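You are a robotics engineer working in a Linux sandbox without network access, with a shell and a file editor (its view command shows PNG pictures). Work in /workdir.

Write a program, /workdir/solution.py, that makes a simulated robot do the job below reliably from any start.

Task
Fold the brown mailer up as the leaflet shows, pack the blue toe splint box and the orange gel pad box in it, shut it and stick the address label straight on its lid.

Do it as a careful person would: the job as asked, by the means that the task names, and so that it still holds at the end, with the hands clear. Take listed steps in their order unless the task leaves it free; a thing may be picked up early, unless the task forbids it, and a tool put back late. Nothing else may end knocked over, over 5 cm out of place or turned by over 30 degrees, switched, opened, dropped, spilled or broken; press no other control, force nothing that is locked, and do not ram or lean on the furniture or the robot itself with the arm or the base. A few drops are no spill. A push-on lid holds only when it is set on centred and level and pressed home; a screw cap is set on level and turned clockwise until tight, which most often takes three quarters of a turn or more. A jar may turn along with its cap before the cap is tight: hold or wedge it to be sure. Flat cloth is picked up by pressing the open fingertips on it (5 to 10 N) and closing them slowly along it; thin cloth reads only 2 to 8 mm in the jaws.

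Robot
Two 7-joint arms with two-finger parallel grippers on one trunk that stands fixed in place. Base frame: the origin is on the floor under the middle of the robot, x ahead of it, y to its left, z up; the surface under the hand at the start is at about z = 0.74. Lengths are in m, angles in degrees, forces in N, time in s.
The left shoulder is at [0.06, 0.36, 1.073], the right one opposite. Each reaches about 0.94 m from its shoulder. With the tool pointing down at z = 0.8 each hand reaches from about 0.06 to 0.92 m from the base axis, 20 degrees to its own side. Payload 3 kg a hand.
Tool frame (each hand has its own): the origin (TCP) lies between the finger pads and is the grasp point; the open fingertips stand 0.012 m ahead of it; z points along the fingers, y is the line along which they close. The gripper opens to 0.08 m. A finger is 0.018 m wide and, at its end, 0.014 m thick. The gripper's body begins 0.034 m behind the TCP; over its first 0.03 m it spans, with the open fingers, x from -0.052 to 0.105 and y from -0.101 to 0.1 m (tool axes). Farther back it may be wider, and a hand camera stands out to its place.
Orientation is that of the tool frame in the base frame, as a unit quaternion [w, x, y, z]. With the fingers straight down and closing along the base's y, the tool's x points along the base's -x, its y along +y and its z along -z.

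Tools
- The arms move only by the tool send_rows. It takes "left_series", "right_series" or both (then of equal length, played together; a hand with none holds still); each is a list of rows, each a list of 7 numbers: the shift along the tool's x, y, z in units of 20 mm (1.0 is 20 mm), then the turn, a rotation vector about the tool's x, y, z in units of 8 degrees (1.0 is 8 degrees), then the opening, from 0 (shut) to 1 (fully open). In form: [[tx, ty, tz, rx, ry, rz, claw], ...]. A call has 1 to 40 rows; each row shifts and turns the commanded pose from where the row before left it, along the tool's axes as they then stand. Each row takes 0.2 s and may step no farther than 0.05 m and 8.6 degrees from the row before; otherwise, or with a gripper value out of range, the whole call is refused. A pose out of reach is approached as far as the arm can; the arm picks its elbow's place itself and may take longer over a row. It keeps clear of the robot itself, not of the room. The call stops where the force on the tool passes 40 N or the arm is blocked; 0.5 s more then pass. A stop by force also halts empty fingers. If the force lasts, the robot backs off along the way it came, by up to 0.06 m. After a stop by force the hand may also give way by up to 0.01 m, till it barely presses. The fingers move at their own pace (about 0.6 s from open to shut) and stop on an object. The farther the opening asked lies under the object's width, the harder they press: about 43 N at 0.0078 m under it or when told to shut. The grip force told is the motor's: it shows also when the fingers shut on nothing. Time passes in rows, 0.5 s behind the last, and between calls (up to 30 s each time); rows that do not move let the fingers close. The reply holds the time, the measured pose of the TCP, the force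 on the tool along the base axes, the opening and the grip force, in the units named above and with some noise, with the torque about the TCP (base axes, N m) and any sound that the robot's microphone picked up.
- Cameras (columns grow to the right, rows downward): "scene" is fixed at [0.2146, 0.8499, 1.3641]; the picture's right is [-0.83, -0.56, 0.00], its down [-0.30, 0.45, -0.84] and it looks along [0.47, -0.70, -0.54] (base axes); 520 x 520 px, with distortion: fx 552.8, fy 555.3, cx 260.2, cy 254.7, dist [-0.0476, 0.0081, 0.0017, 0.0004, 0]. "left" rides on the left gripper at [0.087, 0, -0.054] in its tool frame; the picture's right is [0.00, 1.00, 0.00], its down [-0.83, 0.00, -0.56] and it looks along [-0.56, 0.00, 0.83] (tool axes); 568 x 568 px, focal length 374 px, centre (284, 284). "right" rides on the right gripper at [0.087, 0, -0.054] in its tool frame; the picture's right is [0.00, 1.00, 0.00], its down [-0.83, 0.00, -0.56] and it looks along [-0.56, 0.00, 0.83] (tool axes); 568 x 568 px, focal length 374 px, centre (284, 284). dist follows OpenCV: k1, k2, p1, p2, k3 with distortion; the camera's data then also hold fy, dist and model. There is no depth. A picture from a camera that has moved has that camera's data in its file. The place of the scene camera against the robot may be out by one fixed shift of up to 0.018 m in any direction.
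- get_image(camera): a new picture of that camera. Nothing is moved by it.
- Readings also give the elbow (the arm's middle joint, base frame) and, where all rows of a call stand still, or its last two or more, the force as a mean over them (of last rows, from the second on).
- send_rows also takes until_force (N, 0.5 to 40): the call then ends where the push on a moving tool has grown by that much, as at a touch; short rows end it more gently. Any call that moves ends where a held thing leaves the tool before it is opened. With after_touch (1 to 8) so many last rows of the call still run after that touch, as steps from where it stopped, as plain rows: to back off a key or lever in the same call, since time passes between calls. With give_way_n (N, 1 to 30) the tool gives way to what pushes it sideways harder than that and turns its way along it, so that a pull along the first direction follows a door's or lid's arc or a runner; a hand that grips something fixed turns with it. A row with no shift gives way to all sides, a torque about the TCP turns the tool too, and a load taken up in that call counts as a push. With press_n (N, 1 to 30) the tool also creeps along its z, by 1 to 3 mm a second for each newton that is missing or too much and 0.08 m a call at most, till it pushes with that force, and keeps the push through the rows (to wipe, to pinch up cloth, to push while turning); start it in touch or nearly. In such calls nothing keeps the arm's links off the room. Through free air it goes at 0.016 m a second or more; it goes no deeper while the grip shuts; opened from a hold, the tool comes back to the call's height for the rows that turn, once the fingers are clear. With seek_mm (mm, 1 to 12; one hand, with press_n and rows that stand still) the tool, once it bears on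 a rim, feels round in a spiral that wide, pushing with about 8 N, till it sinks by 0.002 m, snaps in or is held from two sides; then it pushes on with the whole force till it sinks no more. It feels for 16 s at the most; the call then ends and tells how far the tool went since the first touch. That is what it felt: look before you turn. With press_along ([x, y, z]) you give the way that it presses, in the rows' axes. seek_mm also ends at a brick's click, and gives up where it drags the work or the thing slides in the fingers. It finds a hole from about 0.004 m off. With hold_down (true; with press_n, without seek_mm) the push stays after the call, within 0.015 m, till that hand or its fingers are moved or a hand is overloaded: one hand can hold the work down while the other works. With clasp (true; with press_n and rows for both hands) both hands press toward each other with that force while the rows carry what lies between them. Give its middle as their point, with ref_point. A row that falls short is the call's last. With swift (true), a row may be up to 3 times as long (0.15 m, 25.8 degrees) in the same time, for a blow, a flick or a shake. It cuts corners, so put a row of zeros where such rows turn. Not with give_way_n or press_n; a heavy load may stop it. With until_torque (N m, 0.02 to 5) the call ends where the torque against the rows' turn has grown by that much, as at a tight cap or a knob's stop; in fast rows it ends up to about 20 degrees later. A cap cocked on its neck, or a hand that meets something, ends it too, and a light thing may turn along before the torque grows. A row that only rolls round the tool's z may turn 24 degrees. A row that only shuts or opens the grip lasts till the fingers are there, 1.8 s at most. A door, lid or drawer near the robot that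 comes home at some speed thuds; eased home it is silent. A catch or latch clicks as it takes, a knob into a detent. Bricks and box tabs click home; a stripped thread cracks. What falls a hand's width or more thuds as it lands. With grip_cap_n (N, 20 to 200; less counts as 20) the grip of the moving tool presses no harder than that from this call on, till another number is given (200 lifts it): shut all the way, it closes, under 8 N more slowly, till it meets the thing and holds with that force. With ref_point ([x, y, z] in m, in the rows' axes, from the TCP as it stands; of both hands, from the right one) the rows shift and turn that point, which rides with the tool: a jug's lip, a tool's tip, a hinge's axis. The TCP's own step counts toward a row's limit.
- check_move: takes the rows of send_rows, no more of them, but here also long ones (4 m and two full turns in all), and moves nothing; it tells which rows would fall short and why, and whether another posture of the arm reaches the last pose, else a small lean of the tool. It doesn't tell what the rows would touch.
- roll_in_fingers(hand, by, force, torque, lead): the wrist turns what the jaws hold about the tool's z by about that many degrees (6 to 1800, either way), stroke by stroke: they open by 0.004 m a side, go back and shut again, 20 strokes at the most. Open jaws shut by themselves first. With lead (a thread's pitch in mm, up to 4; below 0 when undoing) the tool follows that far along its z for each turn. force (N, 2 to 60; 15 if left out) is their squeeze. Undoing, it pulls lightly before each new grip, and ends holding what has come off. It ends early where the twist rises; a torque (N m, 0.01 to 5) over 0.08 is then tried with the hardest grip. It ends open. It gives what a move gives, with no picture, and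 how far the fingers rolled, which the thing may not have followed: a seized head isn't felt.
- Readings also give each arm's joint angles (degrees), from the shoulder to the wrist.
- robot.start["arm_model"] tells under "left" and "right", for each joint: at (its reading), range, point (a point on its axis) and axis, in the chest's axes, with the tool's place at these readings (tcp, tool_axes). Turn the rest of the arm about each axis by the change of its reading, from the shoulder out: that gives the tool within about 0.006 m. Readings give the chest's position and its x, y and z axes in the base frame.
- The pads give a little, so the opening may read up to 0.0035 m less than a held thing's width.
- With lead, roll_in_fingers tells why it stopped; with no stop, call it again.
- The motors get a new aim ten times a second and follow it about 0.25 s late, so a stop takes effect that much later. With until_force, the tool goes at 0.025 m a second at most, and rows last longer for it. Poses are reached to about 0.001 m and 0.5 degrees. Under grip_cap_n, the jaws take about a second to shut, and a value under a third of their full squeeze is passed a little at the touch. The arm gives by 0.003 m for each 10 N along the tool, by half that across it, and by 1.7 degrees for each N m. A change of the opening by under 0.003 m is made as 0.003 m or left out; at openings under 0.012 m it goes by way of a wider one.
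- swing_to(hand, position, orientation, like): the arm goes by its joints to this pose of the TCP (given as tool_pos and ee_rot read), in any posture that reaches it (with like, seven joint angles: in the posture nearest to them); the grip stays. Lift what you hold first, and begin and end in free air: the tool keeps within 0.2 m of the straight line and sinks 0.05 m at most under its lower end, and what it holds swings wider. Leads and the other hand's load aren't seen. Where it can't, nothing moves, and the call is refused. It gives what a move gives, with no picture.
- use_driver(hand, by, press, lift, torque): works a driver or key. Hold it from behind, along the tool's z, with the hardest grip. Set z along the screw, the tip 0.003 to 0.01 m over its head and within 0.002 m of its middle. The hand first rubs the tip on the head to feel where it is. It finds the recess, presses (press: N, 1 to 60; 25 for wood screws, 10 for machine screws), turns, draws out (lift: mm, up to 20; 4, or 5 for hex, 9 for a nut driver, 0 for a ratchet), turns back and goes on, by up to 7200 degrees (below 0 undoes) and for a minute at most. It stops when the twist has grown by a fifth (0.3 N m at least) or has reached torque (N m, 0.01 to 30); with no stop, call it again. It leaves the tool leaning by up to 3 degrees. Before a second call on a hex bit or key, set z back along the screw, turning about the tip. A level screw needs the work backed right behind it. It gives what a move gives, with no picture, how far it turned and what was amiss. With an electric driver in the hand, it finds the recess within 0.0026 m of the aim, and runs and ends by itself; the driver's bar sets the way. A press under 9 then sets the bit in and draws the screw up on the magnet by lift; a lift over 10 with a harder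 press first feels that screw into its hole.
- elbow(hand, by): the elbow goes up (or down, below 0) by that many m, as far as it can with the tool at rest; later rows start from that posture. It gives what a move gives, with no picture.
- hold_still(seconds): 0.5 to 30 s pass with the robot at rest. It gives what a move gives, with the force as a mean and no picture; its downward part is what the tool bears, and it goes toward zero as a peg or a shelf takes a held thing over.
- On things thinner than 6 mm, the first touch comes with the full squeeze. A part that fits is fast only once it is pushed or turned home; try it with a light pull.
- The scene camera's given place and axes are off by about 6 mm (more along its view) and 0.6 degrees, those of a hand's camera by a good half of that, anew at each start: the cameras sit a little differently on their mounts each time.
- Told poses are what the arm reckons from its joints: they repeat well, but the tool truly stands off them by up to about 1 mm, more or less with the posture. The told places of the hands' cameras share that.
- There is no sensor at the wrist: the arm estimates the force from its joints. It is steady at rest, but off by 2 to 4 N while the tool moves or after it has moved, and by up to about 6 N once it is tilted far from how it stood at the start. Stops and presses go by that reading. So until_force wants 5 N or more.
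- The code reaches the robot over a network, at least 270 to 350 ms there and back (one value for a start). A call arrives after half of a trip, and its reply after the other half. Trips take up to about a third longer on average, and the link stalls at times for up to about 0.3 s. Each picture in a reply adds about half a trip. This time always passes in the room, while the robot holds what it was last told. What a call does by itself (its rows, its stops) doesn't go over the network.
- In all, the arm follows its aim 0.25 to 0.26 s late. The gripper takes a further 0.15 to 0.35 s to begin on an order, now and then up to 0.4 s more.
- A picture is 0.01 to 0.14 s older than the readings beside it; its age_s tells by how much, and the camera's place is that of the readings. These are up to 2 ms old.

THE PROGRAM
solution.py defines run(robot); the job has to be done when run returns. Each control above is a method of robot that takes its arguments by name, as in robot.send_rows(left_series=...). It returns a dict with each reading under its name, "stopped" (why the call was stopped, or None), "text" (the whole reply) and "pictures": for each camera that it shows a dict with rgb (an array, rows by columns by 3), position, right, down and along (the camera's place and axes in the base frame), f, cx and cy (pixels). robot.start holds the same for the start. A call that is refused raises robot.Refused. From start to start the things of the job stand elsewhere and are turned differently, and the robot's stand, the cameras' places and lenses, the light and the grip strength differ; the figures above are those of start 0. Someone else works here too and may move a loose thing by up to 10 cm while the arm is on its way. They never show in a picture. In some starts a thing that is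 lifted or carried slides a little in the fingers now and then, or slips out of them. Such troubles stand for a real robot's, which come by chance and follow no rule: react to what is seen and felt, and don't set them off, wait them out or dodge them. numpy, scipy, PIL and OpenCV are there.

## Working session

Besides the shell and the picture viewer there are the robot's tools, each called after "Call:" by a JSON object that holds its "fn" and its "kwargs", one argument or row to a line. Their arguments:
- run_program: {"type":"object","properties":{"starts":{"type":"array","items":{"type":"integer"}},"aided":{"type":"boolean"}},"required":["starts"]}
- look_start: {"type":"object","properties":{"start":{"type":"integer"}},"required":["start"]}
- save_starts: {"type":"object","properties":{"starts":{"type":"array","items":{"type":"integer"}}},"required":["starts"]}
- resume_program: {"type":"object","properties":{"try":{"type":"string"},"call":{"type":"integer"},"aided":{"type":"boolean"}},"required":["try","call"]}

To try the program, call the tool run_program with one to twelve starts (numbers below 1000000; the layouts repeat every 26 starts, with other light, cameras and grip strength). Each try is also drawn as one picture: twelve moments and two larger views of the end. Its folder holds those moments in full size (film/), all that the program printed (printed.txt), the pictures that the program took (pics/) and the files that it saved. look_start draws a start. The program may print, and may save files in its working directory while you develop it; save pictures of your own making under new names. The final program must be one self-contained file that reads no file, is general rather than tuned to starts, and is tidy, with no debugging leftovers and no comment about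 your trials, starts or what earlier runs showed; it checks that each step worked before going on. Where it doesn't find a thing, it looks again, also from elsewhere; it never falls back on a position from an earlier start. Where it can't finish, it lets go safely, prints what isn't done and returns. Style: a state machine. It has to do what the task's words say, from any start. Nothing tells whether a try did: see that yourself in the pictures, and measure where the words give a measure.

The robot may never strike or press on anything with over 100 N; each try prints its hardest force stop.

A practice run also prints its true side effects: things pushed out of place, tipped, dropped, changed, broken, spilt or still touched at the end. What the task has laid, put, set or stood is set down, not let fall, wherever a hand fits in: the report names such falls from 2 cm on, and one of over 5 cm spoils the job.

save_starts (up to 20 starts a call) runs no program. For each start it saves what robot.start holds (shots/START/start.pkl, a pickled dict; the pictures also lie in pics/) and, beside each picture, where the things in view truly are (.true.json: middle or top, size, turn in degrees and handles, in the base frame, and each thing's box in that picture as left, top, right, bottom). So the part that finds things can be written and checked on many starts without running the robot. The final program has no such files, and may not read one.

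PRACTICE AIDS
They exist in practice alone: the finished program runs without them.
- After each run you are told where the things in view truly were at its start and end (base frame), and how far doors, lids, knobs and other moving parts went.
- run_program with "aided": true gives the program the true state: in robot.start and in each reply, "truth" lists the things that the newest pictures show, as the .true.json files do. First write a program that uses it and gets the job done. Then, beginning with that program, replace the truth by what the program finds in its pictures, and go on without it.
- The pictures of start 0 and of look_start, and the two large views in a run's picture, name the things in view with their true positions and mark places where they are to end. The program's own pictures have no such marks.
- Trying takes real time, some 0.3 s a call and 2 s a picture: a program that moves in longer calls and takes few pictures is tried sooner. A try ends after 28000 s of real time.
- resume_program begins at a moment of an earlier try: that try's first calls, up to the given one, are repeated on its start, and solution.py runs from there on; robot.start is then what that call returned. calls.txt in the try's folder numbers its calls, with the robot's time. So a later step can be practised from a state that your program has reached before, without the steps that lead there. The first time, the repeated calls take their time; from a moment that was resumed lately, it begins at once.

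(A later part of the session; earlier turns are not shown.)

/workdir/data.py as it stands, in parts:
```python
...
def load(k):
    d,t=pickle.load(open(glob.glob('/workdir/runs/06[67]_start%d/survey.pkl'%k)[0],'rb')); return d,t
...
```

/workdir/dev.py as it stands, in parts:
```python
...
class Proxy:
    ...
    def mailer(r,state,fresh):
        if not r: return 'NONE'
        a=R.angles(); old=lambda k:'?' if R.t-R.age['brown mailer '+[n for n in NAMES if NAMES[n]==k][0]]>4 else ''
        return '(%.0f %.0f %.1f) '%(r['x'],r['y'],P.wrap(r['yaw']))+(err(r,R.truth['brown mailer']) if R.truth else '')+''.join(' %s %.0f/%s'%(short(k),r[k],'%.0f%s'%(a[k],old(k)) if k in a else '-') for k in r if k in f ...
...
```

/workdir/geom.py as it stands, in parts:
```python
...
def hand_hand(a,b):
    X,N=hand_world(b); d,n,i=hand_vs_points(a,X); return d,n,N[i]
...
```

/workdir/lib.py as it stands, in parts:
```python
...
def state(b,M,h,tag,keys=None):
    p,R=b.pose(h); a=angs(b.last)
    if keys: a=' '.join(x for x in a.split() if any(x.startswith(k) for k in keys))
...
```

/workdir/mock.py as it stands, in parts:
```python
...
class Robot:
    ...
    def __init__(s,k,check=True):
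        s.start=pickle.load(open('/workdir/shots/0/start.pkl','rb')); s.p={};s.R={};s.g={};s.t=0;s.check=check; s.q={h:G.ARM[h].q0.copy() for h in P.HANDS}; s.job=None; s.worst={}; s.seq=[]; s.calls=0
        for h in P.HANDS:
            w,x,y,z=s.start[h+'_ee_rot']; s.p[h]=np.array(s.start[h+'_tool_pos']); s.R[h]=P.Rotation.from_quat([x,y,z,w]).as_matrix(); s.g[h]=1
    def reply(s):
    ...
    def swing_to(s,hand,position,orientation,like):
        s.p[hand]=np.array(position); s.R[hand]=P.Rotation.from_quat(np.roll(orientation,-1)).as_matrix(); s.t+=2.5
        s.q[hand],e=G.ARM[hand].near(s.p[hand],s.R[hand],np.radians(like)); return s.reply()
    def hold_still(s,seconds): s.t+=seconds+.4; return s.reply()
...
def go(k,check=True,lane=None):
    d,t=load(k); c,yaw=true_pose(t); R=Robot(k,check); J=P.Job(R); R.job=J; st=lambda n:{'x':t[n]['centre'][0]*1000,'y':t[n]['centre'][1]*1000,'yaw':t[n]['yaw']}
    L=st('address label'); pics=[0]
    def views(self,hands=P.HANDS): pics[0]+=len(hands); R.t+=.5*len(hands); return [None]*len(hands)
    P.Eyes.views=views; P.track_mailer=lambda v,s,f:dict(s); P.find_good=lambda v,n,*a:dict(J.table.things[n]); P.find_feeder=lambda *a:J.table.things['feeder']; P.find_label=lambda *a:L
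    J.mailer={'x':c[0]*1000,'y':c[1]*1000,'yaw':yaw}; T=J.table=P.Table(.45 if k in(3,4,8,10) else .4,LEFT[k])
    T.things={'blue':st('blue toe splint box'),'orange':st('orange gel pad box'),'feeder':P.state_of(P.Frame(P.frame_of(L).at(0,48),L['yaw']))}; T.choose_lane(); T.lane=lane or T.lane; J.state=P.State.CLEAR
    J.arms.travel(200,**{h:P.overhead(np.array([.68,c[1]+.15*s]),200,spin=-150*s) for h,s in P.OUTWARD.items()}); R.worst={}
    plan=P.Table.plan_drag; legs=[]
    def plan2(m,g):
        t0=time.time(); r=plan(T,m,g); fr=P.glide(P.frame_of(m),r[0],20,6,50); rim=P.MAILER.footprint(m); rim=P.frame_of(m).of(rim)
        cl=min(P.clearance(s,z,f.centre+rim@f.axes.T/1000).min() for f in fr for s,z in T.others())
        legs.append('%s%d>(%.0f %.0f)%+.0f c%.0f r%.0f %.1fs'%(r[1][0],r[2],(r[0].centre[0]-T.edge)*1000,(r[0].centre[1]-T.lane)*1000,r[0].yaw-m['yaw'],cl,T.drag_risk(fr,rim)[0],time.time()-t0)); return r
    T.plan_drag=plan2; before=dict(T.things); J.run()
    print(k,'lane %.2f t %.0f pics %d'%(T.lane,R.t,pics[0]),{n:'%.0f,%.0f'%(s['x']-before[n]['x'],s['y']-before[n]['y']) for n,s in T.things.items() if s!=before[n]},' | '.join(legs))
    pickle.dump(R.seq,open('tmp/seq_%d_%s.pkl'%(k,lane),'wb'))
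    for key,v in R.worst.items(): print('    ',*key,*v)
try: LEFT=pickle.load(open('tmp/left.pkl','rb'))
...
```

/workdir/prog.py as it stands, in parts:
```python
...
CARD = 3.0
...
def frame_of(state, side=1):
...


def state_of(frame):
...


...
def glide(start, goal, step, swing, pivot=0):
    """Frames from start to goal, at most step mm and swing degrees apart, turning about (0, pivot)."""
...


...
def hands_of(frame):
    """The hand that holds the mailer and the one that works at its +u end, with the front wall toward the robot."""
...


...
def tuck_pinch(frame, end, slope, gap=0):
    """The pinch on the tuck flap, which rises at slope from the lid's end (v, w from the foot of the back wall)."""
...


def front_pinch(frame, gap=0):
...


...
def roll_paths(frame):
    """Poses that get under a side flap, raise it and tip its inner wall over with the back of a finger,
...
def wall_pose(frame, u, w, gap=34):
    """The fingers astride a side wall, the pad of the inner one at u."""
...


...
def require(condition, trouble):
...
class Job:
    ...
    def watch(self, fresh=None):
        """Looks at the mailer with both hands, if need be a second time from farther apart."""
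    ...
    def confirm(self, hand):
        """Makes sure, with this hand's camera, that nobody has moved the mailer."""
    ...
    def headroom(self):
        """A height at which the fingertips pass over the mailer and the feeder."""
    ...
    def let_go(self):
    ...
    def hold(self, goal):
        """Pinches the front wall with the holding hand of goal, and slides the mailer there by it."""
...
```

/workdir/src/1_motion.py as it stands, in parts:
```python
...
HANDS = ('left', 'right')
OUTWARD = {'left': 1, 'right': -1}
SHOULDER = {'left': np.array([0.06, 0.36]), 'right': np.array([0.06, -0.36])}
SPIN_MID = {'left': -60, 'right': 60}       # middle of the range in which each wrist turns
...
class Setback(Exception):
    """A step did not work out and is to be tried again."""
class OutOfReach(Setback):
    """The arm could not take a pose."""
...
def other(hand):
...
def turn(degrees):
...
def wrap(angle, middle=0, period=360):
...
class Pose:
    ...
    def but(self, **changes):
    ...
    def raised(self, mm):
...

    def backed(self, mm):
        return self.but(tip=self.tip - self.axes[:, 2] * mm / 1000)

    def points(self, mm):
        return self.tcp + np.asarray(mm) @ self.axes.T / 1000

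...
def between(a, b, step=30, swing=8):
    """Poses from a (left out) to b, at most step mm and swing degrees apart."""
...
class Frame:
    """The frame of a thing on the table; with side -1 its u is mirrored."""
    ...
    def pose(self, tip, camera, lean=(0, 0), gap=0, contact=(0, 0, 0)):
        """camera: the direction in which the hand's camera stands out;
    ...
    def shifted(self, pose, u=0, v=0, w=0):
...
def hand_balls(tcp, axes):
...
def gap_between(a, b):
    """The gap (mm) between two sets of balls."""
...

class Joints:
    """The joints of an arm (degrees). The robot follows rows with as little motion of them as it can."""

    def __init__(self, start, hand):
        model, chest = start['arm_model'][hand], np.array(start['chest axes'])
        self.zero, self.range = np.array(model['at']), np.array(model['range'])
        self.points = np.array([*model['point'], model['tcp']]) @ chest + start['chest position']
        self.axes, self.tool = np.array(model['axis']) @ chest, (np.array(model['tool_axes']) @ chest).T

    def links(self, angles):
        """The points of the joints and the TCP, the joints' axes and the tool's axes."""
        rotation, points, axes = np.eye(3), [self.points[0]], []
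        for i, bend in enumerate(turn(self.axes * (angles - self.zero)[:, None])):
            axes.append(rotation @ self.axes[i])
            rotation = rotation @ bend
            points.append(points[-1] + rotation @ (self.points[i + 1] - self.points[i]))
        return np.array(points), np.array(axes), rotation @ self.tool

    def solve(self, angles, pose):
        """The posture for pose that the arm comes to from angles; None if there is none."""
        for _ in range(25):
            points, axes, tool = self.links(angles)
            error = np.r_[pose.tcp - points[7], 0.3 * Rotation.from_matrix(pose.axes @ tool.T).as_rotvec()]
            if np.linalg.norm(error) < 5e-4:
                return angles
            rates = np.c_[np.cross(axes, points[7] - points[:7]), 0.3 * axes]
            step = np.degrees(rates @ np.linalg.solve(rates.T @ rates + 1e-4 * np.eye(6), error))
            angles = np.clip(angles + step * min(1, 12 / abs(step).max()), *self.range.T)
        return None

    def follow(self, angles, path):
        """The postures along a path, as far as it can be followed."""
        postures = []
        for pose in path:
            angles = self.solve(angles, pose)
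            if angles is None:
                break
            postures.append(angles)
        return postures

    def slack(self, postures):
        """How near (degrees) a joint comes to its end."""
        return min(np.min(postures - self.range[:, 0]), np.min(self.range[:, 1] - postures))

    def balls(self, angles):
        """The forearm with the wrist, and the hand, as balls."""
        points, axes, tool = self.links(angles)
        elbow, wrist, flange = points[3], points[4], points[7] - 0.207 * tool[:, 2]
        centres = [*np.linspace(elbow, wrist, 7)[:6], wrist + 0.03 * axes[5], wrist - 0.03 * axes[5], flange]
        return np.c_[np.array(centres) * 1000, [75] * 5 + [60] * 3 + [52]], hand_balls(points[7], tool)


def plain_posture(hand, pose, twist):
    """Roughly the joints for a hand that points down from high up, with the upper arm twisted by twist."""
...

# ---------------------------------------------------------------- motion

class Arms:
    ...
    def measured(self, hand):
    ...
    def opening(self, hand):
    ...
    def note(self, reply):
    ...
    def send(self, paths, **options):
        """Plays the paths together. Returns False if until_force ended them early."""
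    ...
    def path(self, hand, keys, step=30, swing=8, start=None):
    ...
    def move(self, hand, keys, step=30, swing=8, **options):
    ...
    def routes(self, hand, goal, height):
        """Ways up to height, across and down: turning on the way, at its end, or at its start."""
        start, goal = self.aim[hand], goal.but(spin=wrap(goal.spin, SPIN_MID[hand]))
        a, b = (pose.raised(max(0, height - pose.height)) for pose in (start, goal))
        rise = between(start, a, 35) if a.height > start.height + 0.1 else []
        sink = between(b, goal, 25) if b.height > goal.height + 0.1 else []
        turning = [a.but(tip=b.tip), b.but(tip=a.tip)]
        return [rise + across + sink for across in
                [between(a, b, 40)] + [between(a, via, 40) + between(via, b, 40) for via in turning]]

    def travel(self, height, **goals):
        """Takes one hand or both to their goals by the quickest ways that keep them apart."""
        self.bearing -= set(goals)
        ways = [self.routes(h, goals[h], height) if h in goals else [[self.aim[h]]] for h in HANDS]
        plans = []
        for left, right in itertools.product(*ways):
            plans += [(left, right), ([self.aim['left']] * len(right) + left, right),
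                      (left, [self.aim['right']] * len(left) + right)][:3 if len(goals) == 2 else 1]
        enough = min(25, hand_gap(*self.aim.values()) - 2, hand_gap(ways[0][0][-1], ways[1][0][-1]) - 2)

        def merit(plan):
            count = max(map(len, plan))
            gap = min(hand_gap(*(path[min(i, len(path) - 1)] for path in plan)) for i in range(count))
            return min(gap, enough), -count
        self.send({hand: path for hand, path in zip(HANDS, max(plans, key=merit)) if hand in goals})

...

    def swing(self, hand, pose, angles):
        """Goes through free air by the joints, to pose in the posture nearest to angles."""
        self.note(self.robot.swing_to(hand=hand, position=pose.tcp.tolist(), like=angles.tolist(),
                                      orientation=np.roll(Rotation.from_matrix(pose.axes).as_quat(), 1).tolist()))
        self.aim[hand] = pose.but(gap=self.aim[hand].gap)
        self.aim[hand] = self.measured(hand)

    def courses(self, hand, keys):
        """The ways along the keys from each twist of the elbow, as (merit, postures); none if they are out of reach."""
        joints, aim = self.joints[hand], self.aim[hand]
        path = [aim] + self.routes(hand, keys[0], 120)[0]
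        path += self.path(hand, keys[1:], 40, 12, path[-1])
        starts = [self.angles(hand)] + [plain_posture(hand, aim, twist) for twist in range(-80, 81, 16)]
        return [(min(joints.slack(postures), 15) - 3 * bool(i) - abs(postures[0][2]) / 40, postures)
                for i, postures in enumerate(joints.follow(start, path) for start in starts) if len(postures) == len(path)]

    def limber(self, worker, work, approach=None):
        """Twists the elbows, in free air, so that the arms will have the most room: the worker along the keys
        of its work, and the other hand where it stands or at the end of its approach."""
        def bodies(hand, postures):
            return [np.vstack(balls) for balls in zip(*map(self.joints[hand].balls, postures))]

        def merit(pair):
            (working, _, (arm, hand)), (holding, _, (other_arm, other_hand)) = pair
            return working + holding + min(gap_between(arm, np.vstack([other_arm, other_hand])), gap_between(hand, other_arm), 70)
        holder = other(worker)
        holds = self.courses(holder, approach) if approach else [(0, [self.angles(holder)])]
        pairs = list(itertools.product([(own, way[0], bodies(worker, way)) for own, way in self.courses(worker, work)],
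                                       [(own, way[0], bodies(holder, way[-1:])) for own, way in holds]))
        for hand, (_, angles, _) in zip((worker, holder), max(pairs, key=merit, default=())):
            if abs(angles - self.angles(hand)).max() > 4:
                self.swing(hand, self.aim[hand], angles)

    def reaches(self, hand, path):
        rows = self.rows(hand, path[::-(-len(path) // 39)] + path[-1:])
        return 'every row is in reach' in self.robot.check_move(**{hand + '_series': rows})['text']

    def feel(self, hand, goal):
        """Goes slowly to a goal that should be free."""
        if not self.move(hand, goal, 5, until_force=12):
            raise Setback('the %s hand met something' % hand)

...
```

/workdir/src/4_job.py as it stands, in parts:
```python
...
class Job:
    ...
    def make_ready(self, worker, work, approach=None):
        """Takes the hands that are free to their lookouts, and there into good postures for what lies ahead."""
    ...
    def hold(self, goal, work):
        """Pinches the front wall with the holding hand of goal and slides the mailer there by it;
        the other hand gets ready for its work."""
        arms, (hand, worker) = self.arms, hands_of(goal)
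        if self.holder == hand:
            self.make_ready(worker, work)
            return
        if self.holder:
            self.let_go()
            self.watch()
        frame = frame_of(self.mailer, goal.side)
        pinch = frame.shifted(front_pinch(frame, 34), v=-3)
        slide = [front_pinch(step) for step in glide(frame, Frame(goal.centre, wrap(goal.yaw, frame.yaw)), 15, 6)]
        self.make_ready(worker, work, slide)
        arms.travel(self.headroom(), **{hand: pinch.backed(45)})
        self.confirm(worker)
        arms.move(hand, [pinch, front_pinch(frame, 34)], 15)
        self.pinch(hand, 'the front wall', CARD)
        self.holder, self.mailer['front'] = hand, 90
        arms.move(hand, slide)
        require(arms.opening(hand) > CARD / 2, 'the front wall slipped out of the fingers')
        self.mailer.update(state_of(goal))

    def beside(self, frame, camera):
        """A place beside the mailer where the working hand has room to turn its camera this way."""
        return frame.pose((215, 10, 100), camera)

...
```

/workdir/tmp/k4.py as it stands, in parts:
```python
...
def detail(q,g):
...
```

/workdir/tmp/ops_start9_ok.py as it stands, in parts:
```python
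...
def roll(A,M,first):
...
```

```bash
cd /workdir && python3 - <<'E'
s=open('src/4_job.py').read()
a=s.index('        arms, (hand, worker) = self.arms, hands_of(goal)'); b=s.index('    def beside(self')
s=s[:a]+'''        arms, (hand, worker) = self.arms, hands_of(goal)
        if self.holder == worker:
            self.let_go()
            self.watch()
        frame = frame_of(self.mailer, goal.side)
        slide = [front_pinch(step) for step in glide(frame, Frame(goal.centre, wrap(goal.yaw, frame.yaw)), 15, 6)]
        if not self.holder:
            pinch = frame.shifted(front_pinch(frame, 34), v=-3)
            self.make_ready(worker, work, slide)
            arms.travel(self.headroom(), **{hand: pinch.backed(45)})
            self.confirm(worker)
            arms.move(hand, [pinch, front_pinch(frame, 34)], 15)
            self.pinch(hand, 'the front wall', CARD)
            self.holder, self.mailer['front'] = hand, 90
        if np.linalg.norm(goal.centre - frame.centre) > 0.001 or abs(wrap(goal.yaw - frame.yaw)) > 0.1:
            arms.move(hand, slide)
            self.mailer.update(state_of(goal))
        require(arms.opening(hand) > CARD / 2, 'the front wall slipped out of the fingers')
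        self.make_ready(worker, work)

'''+s[b:]
open('src/4_job.py','w').write(s)
s=open('src/1_motion.py').read()
s=s.replace('''        self.send({hand: path for hand, path in zip(HANDS, max(plans, key=merit)) if hand in goals})''','''        self.send({hand: path for hand, path in zip(HANDS, max(plans, key=merit)) if hand in goals})''')
s=s.replace('''        self.bearing -= set(goals)
''','''        self.bearing -= set(goals)
        if all(self.aim[hand].matches(goal) for hand, goal in goals.items()):
            return
''')
s=s.replace('''    def points(self, mm):''','''    def matches(self, pose):
        return np.linalg.norm(self.tip - pose.tip) < 0.003 and abs(self.axes - pose.axes).max() < 0.02

    def points(self, mm):''')
open('src/1_motion.py','w').write(s)
s=open('mock.py').read()
s=s.replace("s.t+=2.5\n","s.t+=2.5; s.sw.append('%s%s%.0f'%(s.job.state.name[:2],hand[0],like[2]))\n").replace("s.seq=[];","s.seq=[]; s.sw=[];").replace("    pickle.dump(R.seq,open('tmp/seq_%d_%s.pkl'%(k,lane),'wb'))\n","    print('    ',*R.sw)\n")
s=s.replace("s.start=pickle.load(open('/workdir/shots/0/start.pkl','rb'));","s.start=pickle.load(open('/workdir/shots/0/start.pkl','rb'));")
open('mock.py','w').write(s)
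E
cat > mk.sh <<'E'
#!/bin/bash
cd /workdir; cat src/*.py > prog.py; export OMP_NUM_THREADS=1; for k in "$@"; do python3 mock.py 1 $k > tmp/m_$k.txt 2>&1 & done; wait; for k in "$@"; do cat tmp/m_$k.txt; done | grep -v 'is packed' | cut -c1-${W:-170}
E
chmod +x mk.sh; time ./mk.sh 9 10 0:0.18
```

```text
9 lane 0.10 t 844 pics 57 {'blue': '11,8'} l124>(51 52)+0 c55 r29 0.5s | l124>(155 0)+171 c68 r0 0.1s | l124>(155 0)+71 c83 r0 0.0s | l124>(32 0)-90 c83 r0 0.0s
     WIl59 TUr-0 BAl52 BAr16 FRr75 FRl-43 LEl-30 LEr32 LEl-15 RIl-30 RIr-16 LEr16 LEl30
     WINGS limit left 8 -35,-11,53,166,72,35,-138 85
     WINGS limit right 0 -12,58,66,123,117,-33,-179 123
     WINGS AA -21 l.wrist/w L-12,32,32,141,-57,19,-19 R8,56,47,103,154,-33,-209 125
     WINGS reach right -124 [ 0.5  -0.12  1.02] 138
     TUCK reach right -122 [ 0.48 -0.07  1.02] 162
     TUCK limit right 0 -18,14,58,124,152,-33,-209 140
     TUCK AA 55 l.bump/w L-42,31,75,121,-36,56,-133 R-1,15,44,119,156,-33,-209 160
     TUCK limit left 7 -126,41,88,167,-38,34,-88 174
     BACK_WALL AA 30 l.body/l6 L-48,-40,78,148,48,55,-7 R22,42,24,124,20,3,-71 229
     FRONT_WALL limit left 1 123,2,-92,135,3,45,118 340
     FRONT_WALL left lid 5 block 293
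     FRONT_WALL AA 21 r.block/w L71,38,-34,130,52,26,84 R-19,64,68,143,45,-27,-115 336
     FRONT_WALL HH 10 cam/body 304
     FRONT_WALL limit right 4 -16,69,67,140,42,-29,-115 306
     LEFT_EARS limit left 3 20,0,-0,171,30,9,-10 372
     LEFT_EARS HH 10 body/block 379
     RIGHT_EARS limit left 1 61,-25,-39,173,12,15,-78 433
     RIGHT_EARS HH 10 block/body 449
     LEFT_WALL limit left 1 63,-23,-41,173,17,13,-84 544
     PACK_BLUE right lid -21 body 603
     PACK_BLUE left lid 5 fing+ 636
     PACK_ORANGE left lid 6 fing+ 669
     SHUT right lid -32 wrist 688
     SHUT AA 50 l.body/w L-4,10,24,139,60,34,-33 R20,46,16,100,64,27,-117 723
     LABEL limit right 0 -63,66,67,118,-164,13,4 770
     LABEL HH 11 block/body 791
     LABEL right lid 4 pad+ 807
     LABEL AA 54 r.body/w L21,26,12,129,53,20,-109 R-58,94,74,131,-71,26,-128 836
10 lane 0.14 t 839 pics 59 {'blue': '15,82', 'orange': '-9,98'} l124>(155 0)+175 c31 r0 0.1s | l124>(155 0)+75 c60 r0 0.0s | l124>(32 0)-90 c61 r0 0.0s
     WIl0 TUl-43 FRl-15 RIl-46 RIr-48 LEr-0 LEl0
     WINGS AA 51 r.wrist/l6 L15,28,5,140,-11,12,-60 R25,36,22,121,25,28,-69 140
     BACK_WALL AA 30 l.body/l6 L55,-6,-36,146,-9,40,26 R19,49,26,111,-7,10,-50 239
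     FRONT_WALL limit left 0 15,20,9,132,-7,28,119 298
     FRONT_WALL left lid 5 block 300
     FRONT_WALL HH 10 cam/body 310
     FRONT_WALL AA 50 r.block/w L20,33,4,129,-6,18,119 R-7,61,60,129,41,-18,-108 313
     LEFT_EARS HH 10 body/block 378
     RIGHT_EARS limit left 7 66,-24,-55,167,5,19,-82 433
     RIGHT_EARS HH 10 block/body 448
     LEFT_WALL limit left 8 68,-21,-56,166,11,17,-88 543
     PACK_BLUE right lid -21 body 602
     PACK_BLUE left lid 5 fing+ 635
     PACK_ORANGE left lid 6 fing+ 664
     SHUT right lid -32 wrist 683
     SHUT reach right -10 [0.66 0.08 1.  ] 688
     LABEL limit right 0 -24,13,37,138,-164,30,72 762
     LABEL AA 47 r.body/w L29,28,-4,122,56,29,-114 R-47,93,76,120,-64,25,-131 831
     LABEL HH 11 block/body 786
     LABEL right lid 4 pad+ 801
0 lane 0.18 t 797 pics 55 {'orange': '-37,174'} l124>(155 0)+10 c23 r34 0.6s | l124>(32 0)-90 c71 r0 0.0s
     WIl59 WIl0 TUl56 FRl-15 LEl0 RIl-30 RIr-64 LEr-0
     WINGS limit left 7 -50,-13,52,167,63,40,-146 51
     WINGS AA 51 r.wrist/l6 L12,23,4,151,-16,6,-58 R35,35,20,122,31,26,-67 94
     TUCK left orange 12 body 146
     BACK_WALL AA 30 l.body/l6 L-58,-57,77,151,60,66,-26 R28,48,22,113,-1,7,-48 193
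     FRONT_WALL limit left 0 16,26,4,141,-9,13,119 254
     FRONT_WALL left lid 5 block 254
     FRONT_WALL HH 10 cam/body 265
     FRONT_WALL limit right 7 -1,67,63,128,45,-26,-110 267
     FRONT_WALL AA 50 r.block/w L17,28,4,141,-9,12,119 R-1,67,63,128,45,-26,-110 267
     LEFT_EARS limit left 1 -10,1,21,173,49,7,-38 328
     LEFT_EARS HH 10 body/block 334
     RIGHT_EARS limit left 0 20,-37,-10,174,25,37,-98 389
     RIGHT_EARS AA 33 r.bump/w L31,11,-7,159,99,20,-163 R18,39,32,121,-39,25,79 405
     RIGHT_EARS HH 10 block/body 405
     RIGHT_WALL AA 15 r.bump/w L31,11,-7,159,99,20,-163 R88,31,-37,121,30,38,30 490
     LEFT_WALL limit left 0 20,-23,-6,174,43,27,-115 500
     PACK_BLUE right lid -21 body 556
     PACK_BLUE left lid 5 fing+ 592
     PACK_ORANGE left lid 6 fing+ 622
     SHUT right lid -32 wrist 640
     LABEL reach right -10 [ 0.69 -0.11  0.91] 735
     LABEL AA 50 r.cable/w L-17,4,18,142,38,40,-120 R45,36,5,90,-3,55,-130 745
     LABEL HH 11 block/body 745
     LABEL limit right 0 -12,62,66,113,48,1,-209 748
     LABEL right lid 4 pad+ 760
real	0m19.032s
user	0m36.919s
sys	0m0.258s
```

```bash
cd /workdir && cat > tmp/k6.py <<'E'
import sys; sys.path.insert(0,'/workdir'); sys.path.insert(0,'/workdir/tmp')
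import numpy as np, prog as P, geom as G, pickle
from k4 import detail
st=pickle.load(open('/workdir/shots/0/start.pkl','rb')); J={h:P.Joints(st,h) for h in P.HANDS}
def dense(keys):
    p=[keys[0]]
    for k in keys[1:]: p+=P.between(p[-1],k.but(spin=P.wrap(k.spin,p[-1].spin)),25,8)
    return p
def starts(h,pose):
    pose=pose.but(spin=P.wrap(pose.spin,P.SPIN_MID[h])); out=[]
    for t in range(-60,73,12):
        for j5,j6 in((0,30),(90,25),(0,-15)):
            s=P.plain_posture(h,pose,t)+[t*.2,25,0,0,j5,j6-50,-j5]; q=J[h].solve(s,pose)
            if q is not None and all(abs(q-o).max()>7 for o in out): out.append(q)
    return out
def scan(tag,W,work,hold,top=4):
    H=P.other(W); path=dense(work); ws=[w for w in (J[W].follow(s,path) for s in starts(W,path[0])) if len(w)==len(path)]; hs=starts(H,hold); R=[]
    B=lambda h,w:[np.vstack(b) for b in zip(*map(J[h].balls,w))]
    hb=[B(H,[q]) for q in hs]
    for w in ws:
        arm,hand=B(W,w); jump=abs(np.diff(w,axis=0)).max()
        for q,(oa,oh) in zip(hs,hb):
            c=min(P.gap_between(arm,np.vstack([oa,oh])),P.gap_between(hand,oa)); sl=min(J[W].slack(np.array(w)),J[H].slack(np.array([q]))+5)
            R.append((min(c,75)+min(sl,15)-abs(q[2])/10-abs(w[0][2])/10-max(0,jump-12),c,sl,jump,w,q))
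    R.sort(key=lambda r:-r[0]); f=lambda q:','.join('%.0f'%x for x in q)
    hh=min(G.hand_hand((p.tcp,p.axes,p.gap/80),(hold.tcp,hold.axes,hold.gap/80))[0] for p in path[::3]+path[-1:])
    for m,c,sl,jump,w,q in R[:top]:
        d=min(detail({W:np.radians(x),H:np.radians(q)},{'left':0,'right':0})[0] for x in w[::2]+w[-1:])
        print(tag,'m%.0f c%.0f (%.0f %s) sl%.0f j%.0f HH%.0f W %s > %s H %s'%(m,c,*d,sl,jump,hh,f(w[0]),f(w[-1]),f(q)))
    if not R: print(tag,'NONE',len(ws),len(hs))
def crease(f,length,deep): o=f(-16,length+12); return [o.raised(120),o]+P.arc(f,-16,deep)
from functools import partial
if __name__=='__main__':
  for lane in (.1,.14,.18):
    e=.4; print(lane)
    for side in (1,-1):
        fr=P.Frame((e+.155,lane),90,side); W,H=P.hands_of(fr)
        scan('wing',W,crease(partial(P.wing_pose,fr),51,145),fr.pose((-44,113,4),180,(-15*(H=='right'),0),44),1)
    fr=P.Frame((e+.032,lane),0,-1)
    scan('tuck','left',crease(partial(P.tuck_pose,fr),55,160),fr.pose((-20,144,6),-90,(0,-24),50),1)
    scan('front','right',crease(partial(P.front_pose,fr),60,139),fr.pose((-58,4,4),-90,gap=80),2)
    S=lambda *k:[P.tuck_pinch(fr,s*P.ray(r),sl) for r,s,sl in k]; Bn=lambda *k:[P.tuck_pinch(fr,61.4*P.ray(w)+109.1*P.ray(l),sl) for w,l,sl in k]
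    scan('back','left',S((0,171,90),(35,171,98),(60,171,100),(72,171,98),(84,171,92),(60,171,70),(22,171,46))+Bn((90,25,70),(155,46,65)),fr.pose((-25,-22,6),-90,(0,-22),80),1)
    for depth in (25,110):
      for side in (1,-1):
        fr=P.Frame((e+depth/1000,lane),-90,side); H,W=P.hands_of(fr)
        for ear,cam,lean in(('front ear',-90,6),('back ear',180,44)):
            sw=[fr.pose(p,cam,(lean,0)) for p in P.EAR_SWEEPS[ear]]; scan('%s%d %s'%(ear[0],depth,W[0]),W,[fr.shifted(sw[0],40,0,80)]+sw,P.front_pinch(fr),1)
        if depth==25:
            a,b,c,d=P.roll_paths(fr); scan('roll '+W[0],W,[a[0].raised(80)]+a+b+c+d+[P.wall_pose(fr,73,20)],P.front_pinch(fr),1)
E
time python3 tmp/k6.py
```

```text
0.1
wing m79 c80 (80 Lw/Rl6) sl7 j9 HH37 W 22,-7,-5,167,64,26,-133 > 33,16,-3,151,53,30,-110 H 25,37,19,128,1,7,-51
wing m70 c56 (53 r.wrist/l6) sl23 j9 HH24 W 46,6,2,151,79,16,-117 > 51,27,-1,131,53,31,-89 H 20,25,7,146,-15,10,-49
tuck m77 c77 (77 r.bump/w) sl9 j12 HH14 W -73,-12,61,164,56,44,-152 > -54,29,54,161,34,4,-128 H 42,52,16,98,13,12,-52
front m47 c45 (51 r.block/w) sl9 j10 HH10 W -27,23,66,158,4,-3,-60 > -7,54,49,144,-2,-24,-66 H 37,29,-5,134,8,16,115
front m47 c45 (51 r.block/w) sl9 j10 HH10 W -28,23,64,158,-7,-3,-51 > -4,52,45,144,-11,-24,-57 H 37,29,-5,134,8,16,115
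back m37 c26 (25 l.body/w) sl15 j13 HH24 W -19,18,16,156,-35,8,31 > 7,-1,16,155,58,28,-30 H 24,40,23,124,27,4,-76
f25 r m88 c98 (96 r.bump/l6) sl15 j5 HH10 W 55,-1,-8,159,13,17,34 > 56,27,-5,135,24,15,28 H 3,24,6,159,-63,-21,-20
b25 r m89 c121 (121 r.cam/w) sl26 j3 HH101 W 25,21,-3,130,80,42,43 > 33,32,6,126,103,31,30 H 39,14,-2,153,106,16,-157
roll r m84 c89 (88 l.wrist/w) sl15 j13 HH26 W 81,3,-46,159,100,21,-48 > 95,41,-45,128,56,34,8 H 3,24,6,159,-63,-21,-20
f25 l m69 c104 (92 l.cable/l6) sl0 j12 HH10 W -17,-21,45,174,49,27,-19 > 15,17,14,158,19,3,10 H 24,30,17,143,-34,-11,-18
b25 l m89 c151 (151 Lw/Rw) sl30 j4 HH101 W -8,17,5,136,61,51,37 > -2,25,16,142,85,36,21 H 58,26,1,133,95,7,-125
roll l m74 c81 (78 r.wrist/w) sl8 j17 HH26 W 12,-4,-18,166,66,31,-54 > 49,20,-17,152,33,11,1 H 24,30,17,143,-34,-11,-18
f110 r m86 c98 (96 r.bump/l6) sl27 j4 HH10 W 37,7,1,147,12,22,27 > 42,32,1,124,12,20,32 H -30,32,39,151,-37,-3,-50
b110 r m90 c130 (130 Lw/Rw) sl35 j3 HH101 W 19,30,-1,115,71,45,51 > 26,39,8,115,88,31,41 H 29,20,1,144,85,17,-143
f110 l m84 c76 (76 Lw/Rw) sl12 j5 HH10 W 14,-4,0,162,16,21,-1 > 25,22,1,143,24,13,2 H 21,33,26,132,36,-1,-85
b110 l m90 c163 (165 Lf1/Rw) sl43 j3 HH101 W -2,27,-2,119,59,56,42 > 4,31,7,128,76,41,31 H 53,31,-3,126,76,13,-113
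0.14
wing m79 c76 (76 Lw/Rw) sl6 j8 HH37 W 2,-8,7,168,60,30,-137 > 15,15,9,154,46,28,-111 H 36,38,14,122,13,10,-57
wing m70 c56 (52 r.wrist/l6) sl27 j8 HH24 W 57,10,-5,147,79,16,-113 > 60,31,-7,125,56,34,-86 H 16,23,6,149,-16,8,-53
tuck m80 c76 (76 Lw/Rw) sl11 j10 HH14 W -79,-8,59,162,47,43,-153 > -61,27,52,161,26,8,-127 H 50,56,10,89,18,17,-53
front m49 c47 (53 r.block/w) sl7 j9 HH10 W -17,25,55,153,-21,-2,-35 > 7,50,37,137,-23,-24,-39 H 27,27,0,138,-0,14,117
front m49 c47 (53 r.block/w) sl7 j9 HH10 W -16,24,56,153,-14,-2,-42 > 5,51,40,138,-17,-24,-46 H 27,27,0,138,-0,14,117
back m37 c26 (24 l.body/w) sl14 j12 HH24 W -16,17,9,158,-23,6,16 > 17,-2,-1,157,55,30,-33 H 34,41,17,118,33,7,-76
f25 r m89 c98 (96 r.bump/l6) sl17 j5 HH10 W 55,3,-4,154,13,19,39 > 55,30,-2,130,17,17,37 H -6,24,5,160,-70,-21,-21
b25 r m89 c170 (172 r.cam/l6) sl17 j4 HH101 W 27,22,0,128,82,39,45 > 34,35,9,122,104,28,33 H -6,24,5,160,-70,-21,-21
roll r m84 c94 (95 l.wrist/w) sl17 j13 HH26 W 86,7,-45,155,103,22,-44 > 97,45,-45,122,56,37,12 H -6,24,5,160,-70,-21,-21
f25 l m35 c45 (41 r.wrist/w) sl2 j14 HH10 W -46,-39,72,172,70,45,-40 > -83,-35,120,152,85,34,-39 H 28,32,19,139,-25,-8,-22
b25 l m90 c165 (165 Lw/Rw) sl29 j3 HH101 W -12,17,3,135,57,53,36 > -6,24,14,143,80,39,21 H 62,29,-0,129,87,7,-114
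roll l m76 c84 (82 r.wrist/w) sl9 j18 HH26 W -10,-3,-5,165,60,34,-56 > 34,18,-9,156,22,8,3 H 28,32,19,139,-25,-8,-22
f110 r m86 c98 (96 r.bump/l6) sl25 j4 HH10 W 40,10,2,143,11,23,32 > 44,35,1,118,9,23,37 H -40,32,42,154,-34,-2,-58
b110 r m89 c126 (126 Lw/Rw) sl33 j3 HH101 W 21,32,2,113,71,42,54 > 28,41,10,110,87,28,45 H 28,18,-4,146,84,19,-147
f110 l m84 c79 (79 Lw/Rw) sl11 j5 HH10 W 6,-5,1,163,16,22,-8 > 19,21,2,146,24,12,-3 H 29,35,21,127,33,1,-78
b110 l m89 c168 (169 Lf1/Rw) sl43 j4 HH101 W -5,28,-3,118,56,58,41 > 1,31,5,129,73,43,30 H 57,34,-5,122,71,13,-105
0.18
wing m79 c75 (75 Lw/Rl6) sl6 j7 HH37 W -5,-8,4,168,54,32,-140 > 9,14,8,156,43,29,-114 H 40,41,12,116,11,12,-52
wing m70 c56 (52 r.wrist/l6) sl27 j9 HH24 W 55,13,0,142,75,14,-107 > 59,34,-4,119,52,34,-80 H 11,22,5,152,-16,7,-59
tuck m83 c78 (77 r.bump/w) sl14 j8 HH14 W -84,-4,56,159,38,42,-152 > -66,26,50,160,20,11,-128 H 53,61,8,78,16,22,-48
front m50 c48 (54 r.block/w) sl6 j7 HH10 W 18,18,39,143,56,4,-93 > -0,66,63,128,43,-26,-108 H 17,26,4,141,-8,13,118
front m49 c43 (48 r.block/w) sl11 j6 HH10 W -1,23,51,148,11,-1,-57 > 7,54,46,133,2,-22,-61 H 22,26,0,141,-0,12,112
back m38 c26 (25 l.body/w) sl13 j12 HH24 W -17,16,6,158,-16,6,4 > 22,-3,-13,158,51,32,-36 H 44,43,10,111,37,11,-75
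f25 r m89 c98 (96 r.bump/l6) sl19 j4 HH10 W 55,7,-2,149,11,20,43 > 55,33,-1,123,12,19,43 H -19,24,10,159,-81,-19,-20
b25 r m90 c115 (115 Lw/Rw) sl20 j4 HH101 W 27,25,4,124,82,35,48 > 35,38,12,116,103,24,36 H 24,11,-1,159,99,19,-163
roll r m84 c99 (100 r.bump/l6) sl19 j12 HH26 W 90,11,-44,151,105,22,-40 > 98,49,-46,115,56,41,16 H -19,24,10,159,-81,-19,-20
f25 l m31 c40 (36 r.wrist/w) sl2 j14 HH10 W -54,-39,71,172,69,46,-47 > -88,-33,120,154,85,33,-45 H 33,34,18,133,-18,-6,-25
b25 l m89 c170 (172 l.cam/l6) sl28 j3 HH101 W -19,19,5,133,53,55,35 > -14,24,15,144,74,40,21 H 66,32,-3,125,79,7,-103
roll l m79 c76 (72 r.wrist/w) sl12 j17 HH26 W -14,-1,-8,162,53,37,-57 > 28,17,-9,157,23,6,-3 H 33,34,18,133,-18,-6,-25
f110 r m85 c98 (96 r.bump/l6) sl23 j4 HH10 W 43,14,2,138,9,25,37 > 46,39,1,111,7,26,41 H -48,32,46,156,-26,-0,-71
b110 r m89 c124 (124 Lw/Rw) sl31 j3 HH101 W 29,34,-3,109,75,42,56 > 36,44,5,105,89,29,48 H 15,17,3,148,80,19,-149
f110 l m84 c82 (79 r.wrist/w) sl11 j5 HH10 W 0,-5,1,163,16,23,-14 > 14,20,3,148,25,12,-8 H 36,37,16,122,30,4,-72
b110 l m89 c170 (172 l.cam/l6) sl42 j4 HH101 W -16,28,4,116,50,59,42 > -11,31,13,130,66,42,31 H 62,37,-7,117,66,14,-97
real	0m14.327s
user	0m14.370s
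sys	0m0.059s
```

```bash
cd /workdir && cat > tmp/k7.py <<'E'
from k6 import *
for lane in (.1,.17):
    fr=P.Frame((.432,lane),0,-1)
    S=lambda *k:[P.tuck_pinch(fr,s*P.ray(r),sl) for r,s,sl in k]; Bn=lambda *k:[P.tuck_pinch(fr,61.4*P.ray(w)+109.1*P.ray(l),sl) for w,l,sl in k]
    for top,lean,u in (((84,171,92),30,-25),((84,171,92),36,-25),((80,171,86),30,-25),((80,171,86),30,-45)):
        scan('back %s %d %d'%(top,lean,u),'left',S((0,171,90),(35,171,98),(60,171,98),(72,171,92),top,(60,171,70),(22,171,46))+Bn((90,25,70),(155,46,65)),fr.pose((u,-22,6),-90,(0,-lean),80),1)
E
cd tmp && python3 k7.py
```

```text
back (84, 171, 92) 30 -25 m66 c57 (57 l.body/l6) sl15 j13 HH53 W -19,18,16,156,-35,8,31 > 7,-1,16,155,58,28,-30 H 4,48,36,128,-10,-4,-53
back (84, 171, 92) 36 -25 m84 c79 (79 l.body/l6) sl15 j13 HH73 W -19,18,16,156,-35,8,31 > 7,-1,16,155,58,28,-30 H -4,55,37,124,-48,-7,-25
back (80, 171, 86) 30 -25 m84 c78 (88 l.body/l6) sl15 j13 HH77 W -19,18,16,156,-35,8,31 > 7,-1,15,155,58,28,-30 H 2,50,35,125,-36,-3,-31
back (80, 171, 86) 30 -45 m84 c82 (90 l.body/l6) sl15 j13 HH80 W -19,18,16,156,-35,8,31 > 7,-1,15,155,58,28,-30 H 1,50,36,124,-23,-1,-44
back (84, 171, 92) 30 -25 m65 c56 (56 l.body/l6) sl13 j12 HH53 W -20,17,9,158,-23,7,11 > 13,-3,-2,157,52,31,-35 H 18,49,32,117,10,-1,-64
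back (84, 171, 92) 36 -25 m84 c79 (79 l.body/l6) sl13 j12 HH73 W -20,17,9,158,-23,7,11 > 13,-3,-2,157,52,31,-35 H 7,57,36,116,-35,-5,-31
back (80, 171, 86) 30 -25 m84 c78 (88 l.body/l6) sl13 j12 HH77 W -20,17,9,158,-23,7,11 > 14,-3,-2,157,52,31,-35 H 20,49,32,117,18,-0,-70
back (80, 171, 86) 30 -45 m84 c82 (90 l.body/l6) sl13 j12 HH80 W -20,17,9,158,-23,7,11 > 14,-3,-2,157,52,31,-35 H 18,50,32,114,11,2,-65
```

```bash
cd /workdir && python3 - <<'E'
s=open('src/1_motion.py').read()
a=s.index('class Joints:'); b=s.index('# ---------------------------------------------------------------- motion')
s=s[:a]+'''class Joints:
    """The joints of an arm (degrees). The robot follows rows with as little motion of them as it can."""

    def __init__(self, start, hand):
        model, chest = start['arm_model'][hand], np.array(start['chest axes'])
        self.hand, self.zero, self.range = hand, np.array(model['at']), np.array(model['range'])
        self.points = np.array([*model['point'], model['tcp']]) @ chest + start['chest position']
        self.axes, self.tool = np.array(model['axis']) @ chest, (np.array(model['tool_axes']) @ chest).T

    def links(self, angles):
        """The points of the joints and the TCP, the joints' axes and the tool's axes."""
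        rotation, points, axes = np.eye(3), [self.points[0]], []
        for i, bend in enumerate(turn(self.axes * (angles - self.zero)[:, None])):
            axes.append(rotation @ self.axes[i])
            rotation = rotation @ bend
            points.append(points[-1] + rotation @ (self.points[i + 1] - self.points[i]))
        return np.array(points), np.array(axes), rotation @ self.tool

    def solve(self, angles, pose):
        """The posture for pose that the arm comes to from angles; None if there is none."""
        for _ in range(25):
            points, axes, tool = self.links(angles)
            error = np.r_[pose.tcp - points[7], 0.3 * Rotation.from_matrix(pose.axes @ tool.T).as_rotvec()]
            if np.linalg.norm(error) < 5e-4:
                return angles
            rates = np.c_[np.cross(axes, points[7] - points[:7]), 0.3 * axes]
            step = np.degrees(rates @ np.linalg.solve(rates.T @ rates + 1e-4 * np.eye(6), error))
            angles = np.clip(angles + step * min(1, 12 / abs(step).max()), *self.range.T)
        return None

    def rough(self, pose, twist=0, roll=0, bend=50):
        """A first guess of the posture for pose, by the twist of the upper arm and the roll and bend of the wrist."""
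        ahead, aside = pose.tcp[:2] - SHOULDER[self.hand]
        bearing = np.degrees(np.arctan2(-OUTWARD[self.hand] * aside, ahead))
        spin = OUTWARD[self.hand] * wrap(pose.spin, SPIN_MID[self.hand])
        return np.array([bearing - 0.8 * twist, 35 - pose.height / 7, twist, 130, roll, bend, bearing + spin - roll])

    def courses(self, path):
        """The postures along a path from each way of taking its first pose, with a merit: a course
        is the better the farther it keeps from the joints' ends and the less it twists and whips."""
        courses = []
        for twist, wrist in itertools.product(range(-60, 73, 12), ((0, 30), (90, 25), (-90, 25), (0, -15))):
            way = [self.solve(self.rough(path[0], twist, *wrist), path[0])]
            if way[0] is None or any(abs(way[0] - known[0]).max() < 7 for _, known in courses):
                continue
            while len(way) <= len(path) and way[-1] is not None:
                way.append(self.solve(way[-1], path[len(way) - 1]))
            way = np.array([angles for angles in way if angles is not None])
            slack = min((way - self.range[:, 0]).min(), (self.range[:, 1] - way).min(), 15)
            whip = max(abs(np.diff(way, axis=0)).max(), 12) - 12
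            courses.append((slack - whip - abs(way[0, 2]) / 10 - 50 * (len(path) + 1 - len(way)), way))
        return courses

    def balls(self, way):
        """The room that the forearm with the wrist takes in these postures, and that of the hand."""
        arm, hand = [], []
        for points, axes, tool in map(self.links, way):
            elbow, wrist, flange = points[3], points[4], points[7] - 0.207 * tool[:, 2]
            centres = [*np.linspace(elbow, wrist, 7)[:6], wrist + 0.03 * axes[5], wrist - 0.03 * axes[5], flange]
            arm.append(np.c_[np.array(centres) * 1000, [75] * 5 + [60] * 3 + [52]])
            hand.append(hand_balls(points[7], tool))
        return np.vstack(arm), np.vstack(hand)


'''+s[b:]
a=s.index('    def swing(self, hand, pose, angles):'); b=s.index('    def feel(self, hand, goal):')
s=s[:a]+'''    def swing(self, hand, pose, angles):
        """Goes through free air by the joints, to pose in the posture nearest to angles."""
        if self.aim[hand].matches(pose) and abs(self.angles(hand) - angles).max() < 15:
            return
        self.note(self.robot.swing_to(hand=hand, position=pose.tcp.tolist(), like=angles.tolist(),
                                      orientation=np.roll(Rotation.from_matrix(pose.axes).as_quat(), 1).tolist()))
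        self.aim[hand] = pose.but(spin=wrap(pose.spin, SPIN_MID[hand]), gap=self.aim[hand].gap)
        self.aim[hand] = self.measured(hand)
        if self.reply['stopped']:
            raise Setback('the %s arm was stopped' % hand)

    def courses(self, hand, keys):
        courses = self.joints[hand].courses(keys[:1] + self.path(hand, keys[1:], 25, 8, keys[0]))
        if not courses:
            raise OutOfReach('the %s hand cannot get there' % hand)
        return courses

    def enter(self, hand, keys, work=None):
        """Swings the hand to the first of the keys, in the posture that leaves the arms most room along them;
        or, if the other hand has work ahead, most room for that work once this hand is at the last key."""
        def merit(pair):
            (own, _, (arm, fist)), (theirs, (other_arm, other_fist)) = pair
            return own + theirs + min(gap_between(arm, np.vstack([other_arm, other_fist])), gap_between(fist, other_arm), 75)
        partner = other(hand)
        ours = [(own, way[0], self.joints[hand].balls(way[-1:] if work else way[::-2])) for own, way in self.courses(hand, keys)]
        others = [(own, self.joints[partner].balls(way[::-2]))
                  for own, way in (self.courses(partner, work) if work else [(0, [self.angles(partner)])])]
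        self.swing(hand, keys[0], max(itertools.product(ours, others), key=merit)[0][1])

    def withdraw(self, height, **goals):
        """Raises the hands to height, opens them and swings them to their goals in the plain posture."""
        self.bearing -= set(goals)
        tops = {hand: self.aim[hand].raised(max(0, height - self.aim[hand].height)) for hand in goals}
        if any(self.aim[hand].gap < 80 or not self.aim[hand].matches(top) for hand, top in tops.items()):
            self.send({hand: self.path(hand, [top, top.but(gap=80)]) for hand, top in tops.items()})
        for hand, goal in goals.items():
            guess = self.joints[hand].rough(goal)
            plain = self.joints[hand].solve(guess, goal)
            self.swing(hand, goal, guess if plain is None else plain)

'''+s[b:]
s=s.replace('''        if all(self.aim[hand].matches(goal) for hand, goal in goals.items()):
            return
''','')
s=s.replace('''    def backed(self, mm):''','''    def above(self, height):
        return self.raised(max(0, height - self.height))

    def backed(self, mm):''')
s=s.replace("tops = {hand: self.aim[hand].raised(max(0, height - self.aim[hand].height)) for hand in goals}","tops = {hand: self.aim[hand].above(height) for hand in goals}")
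s=s.replace("a, b = (pose.raised(max(0, height - pose.height)) for pose in (start, goal))","a, b = start.above(height), goal.above(height)")
open('src/1_motion.py','w').write(s)
E
sed -n 1,135p src/4_job.py | grep -n "def " 
```

```text
27:def require(condition, trouble):
36:    def __init__(self, robot):
44:    def run(self):
56:    def step(self):
61:    def draw_clear(self):
78:    def views_from(self, height=250, **poses):
82:    def scan(self):
89:    def look(self, views, fresh=None):
95:    def watch(self, fresh=None):
104:    def confirm(self, hand):
113:    def require_angle(self, hinge, low, high):
117:    def headroom(self):
121:    def survey(self):
```

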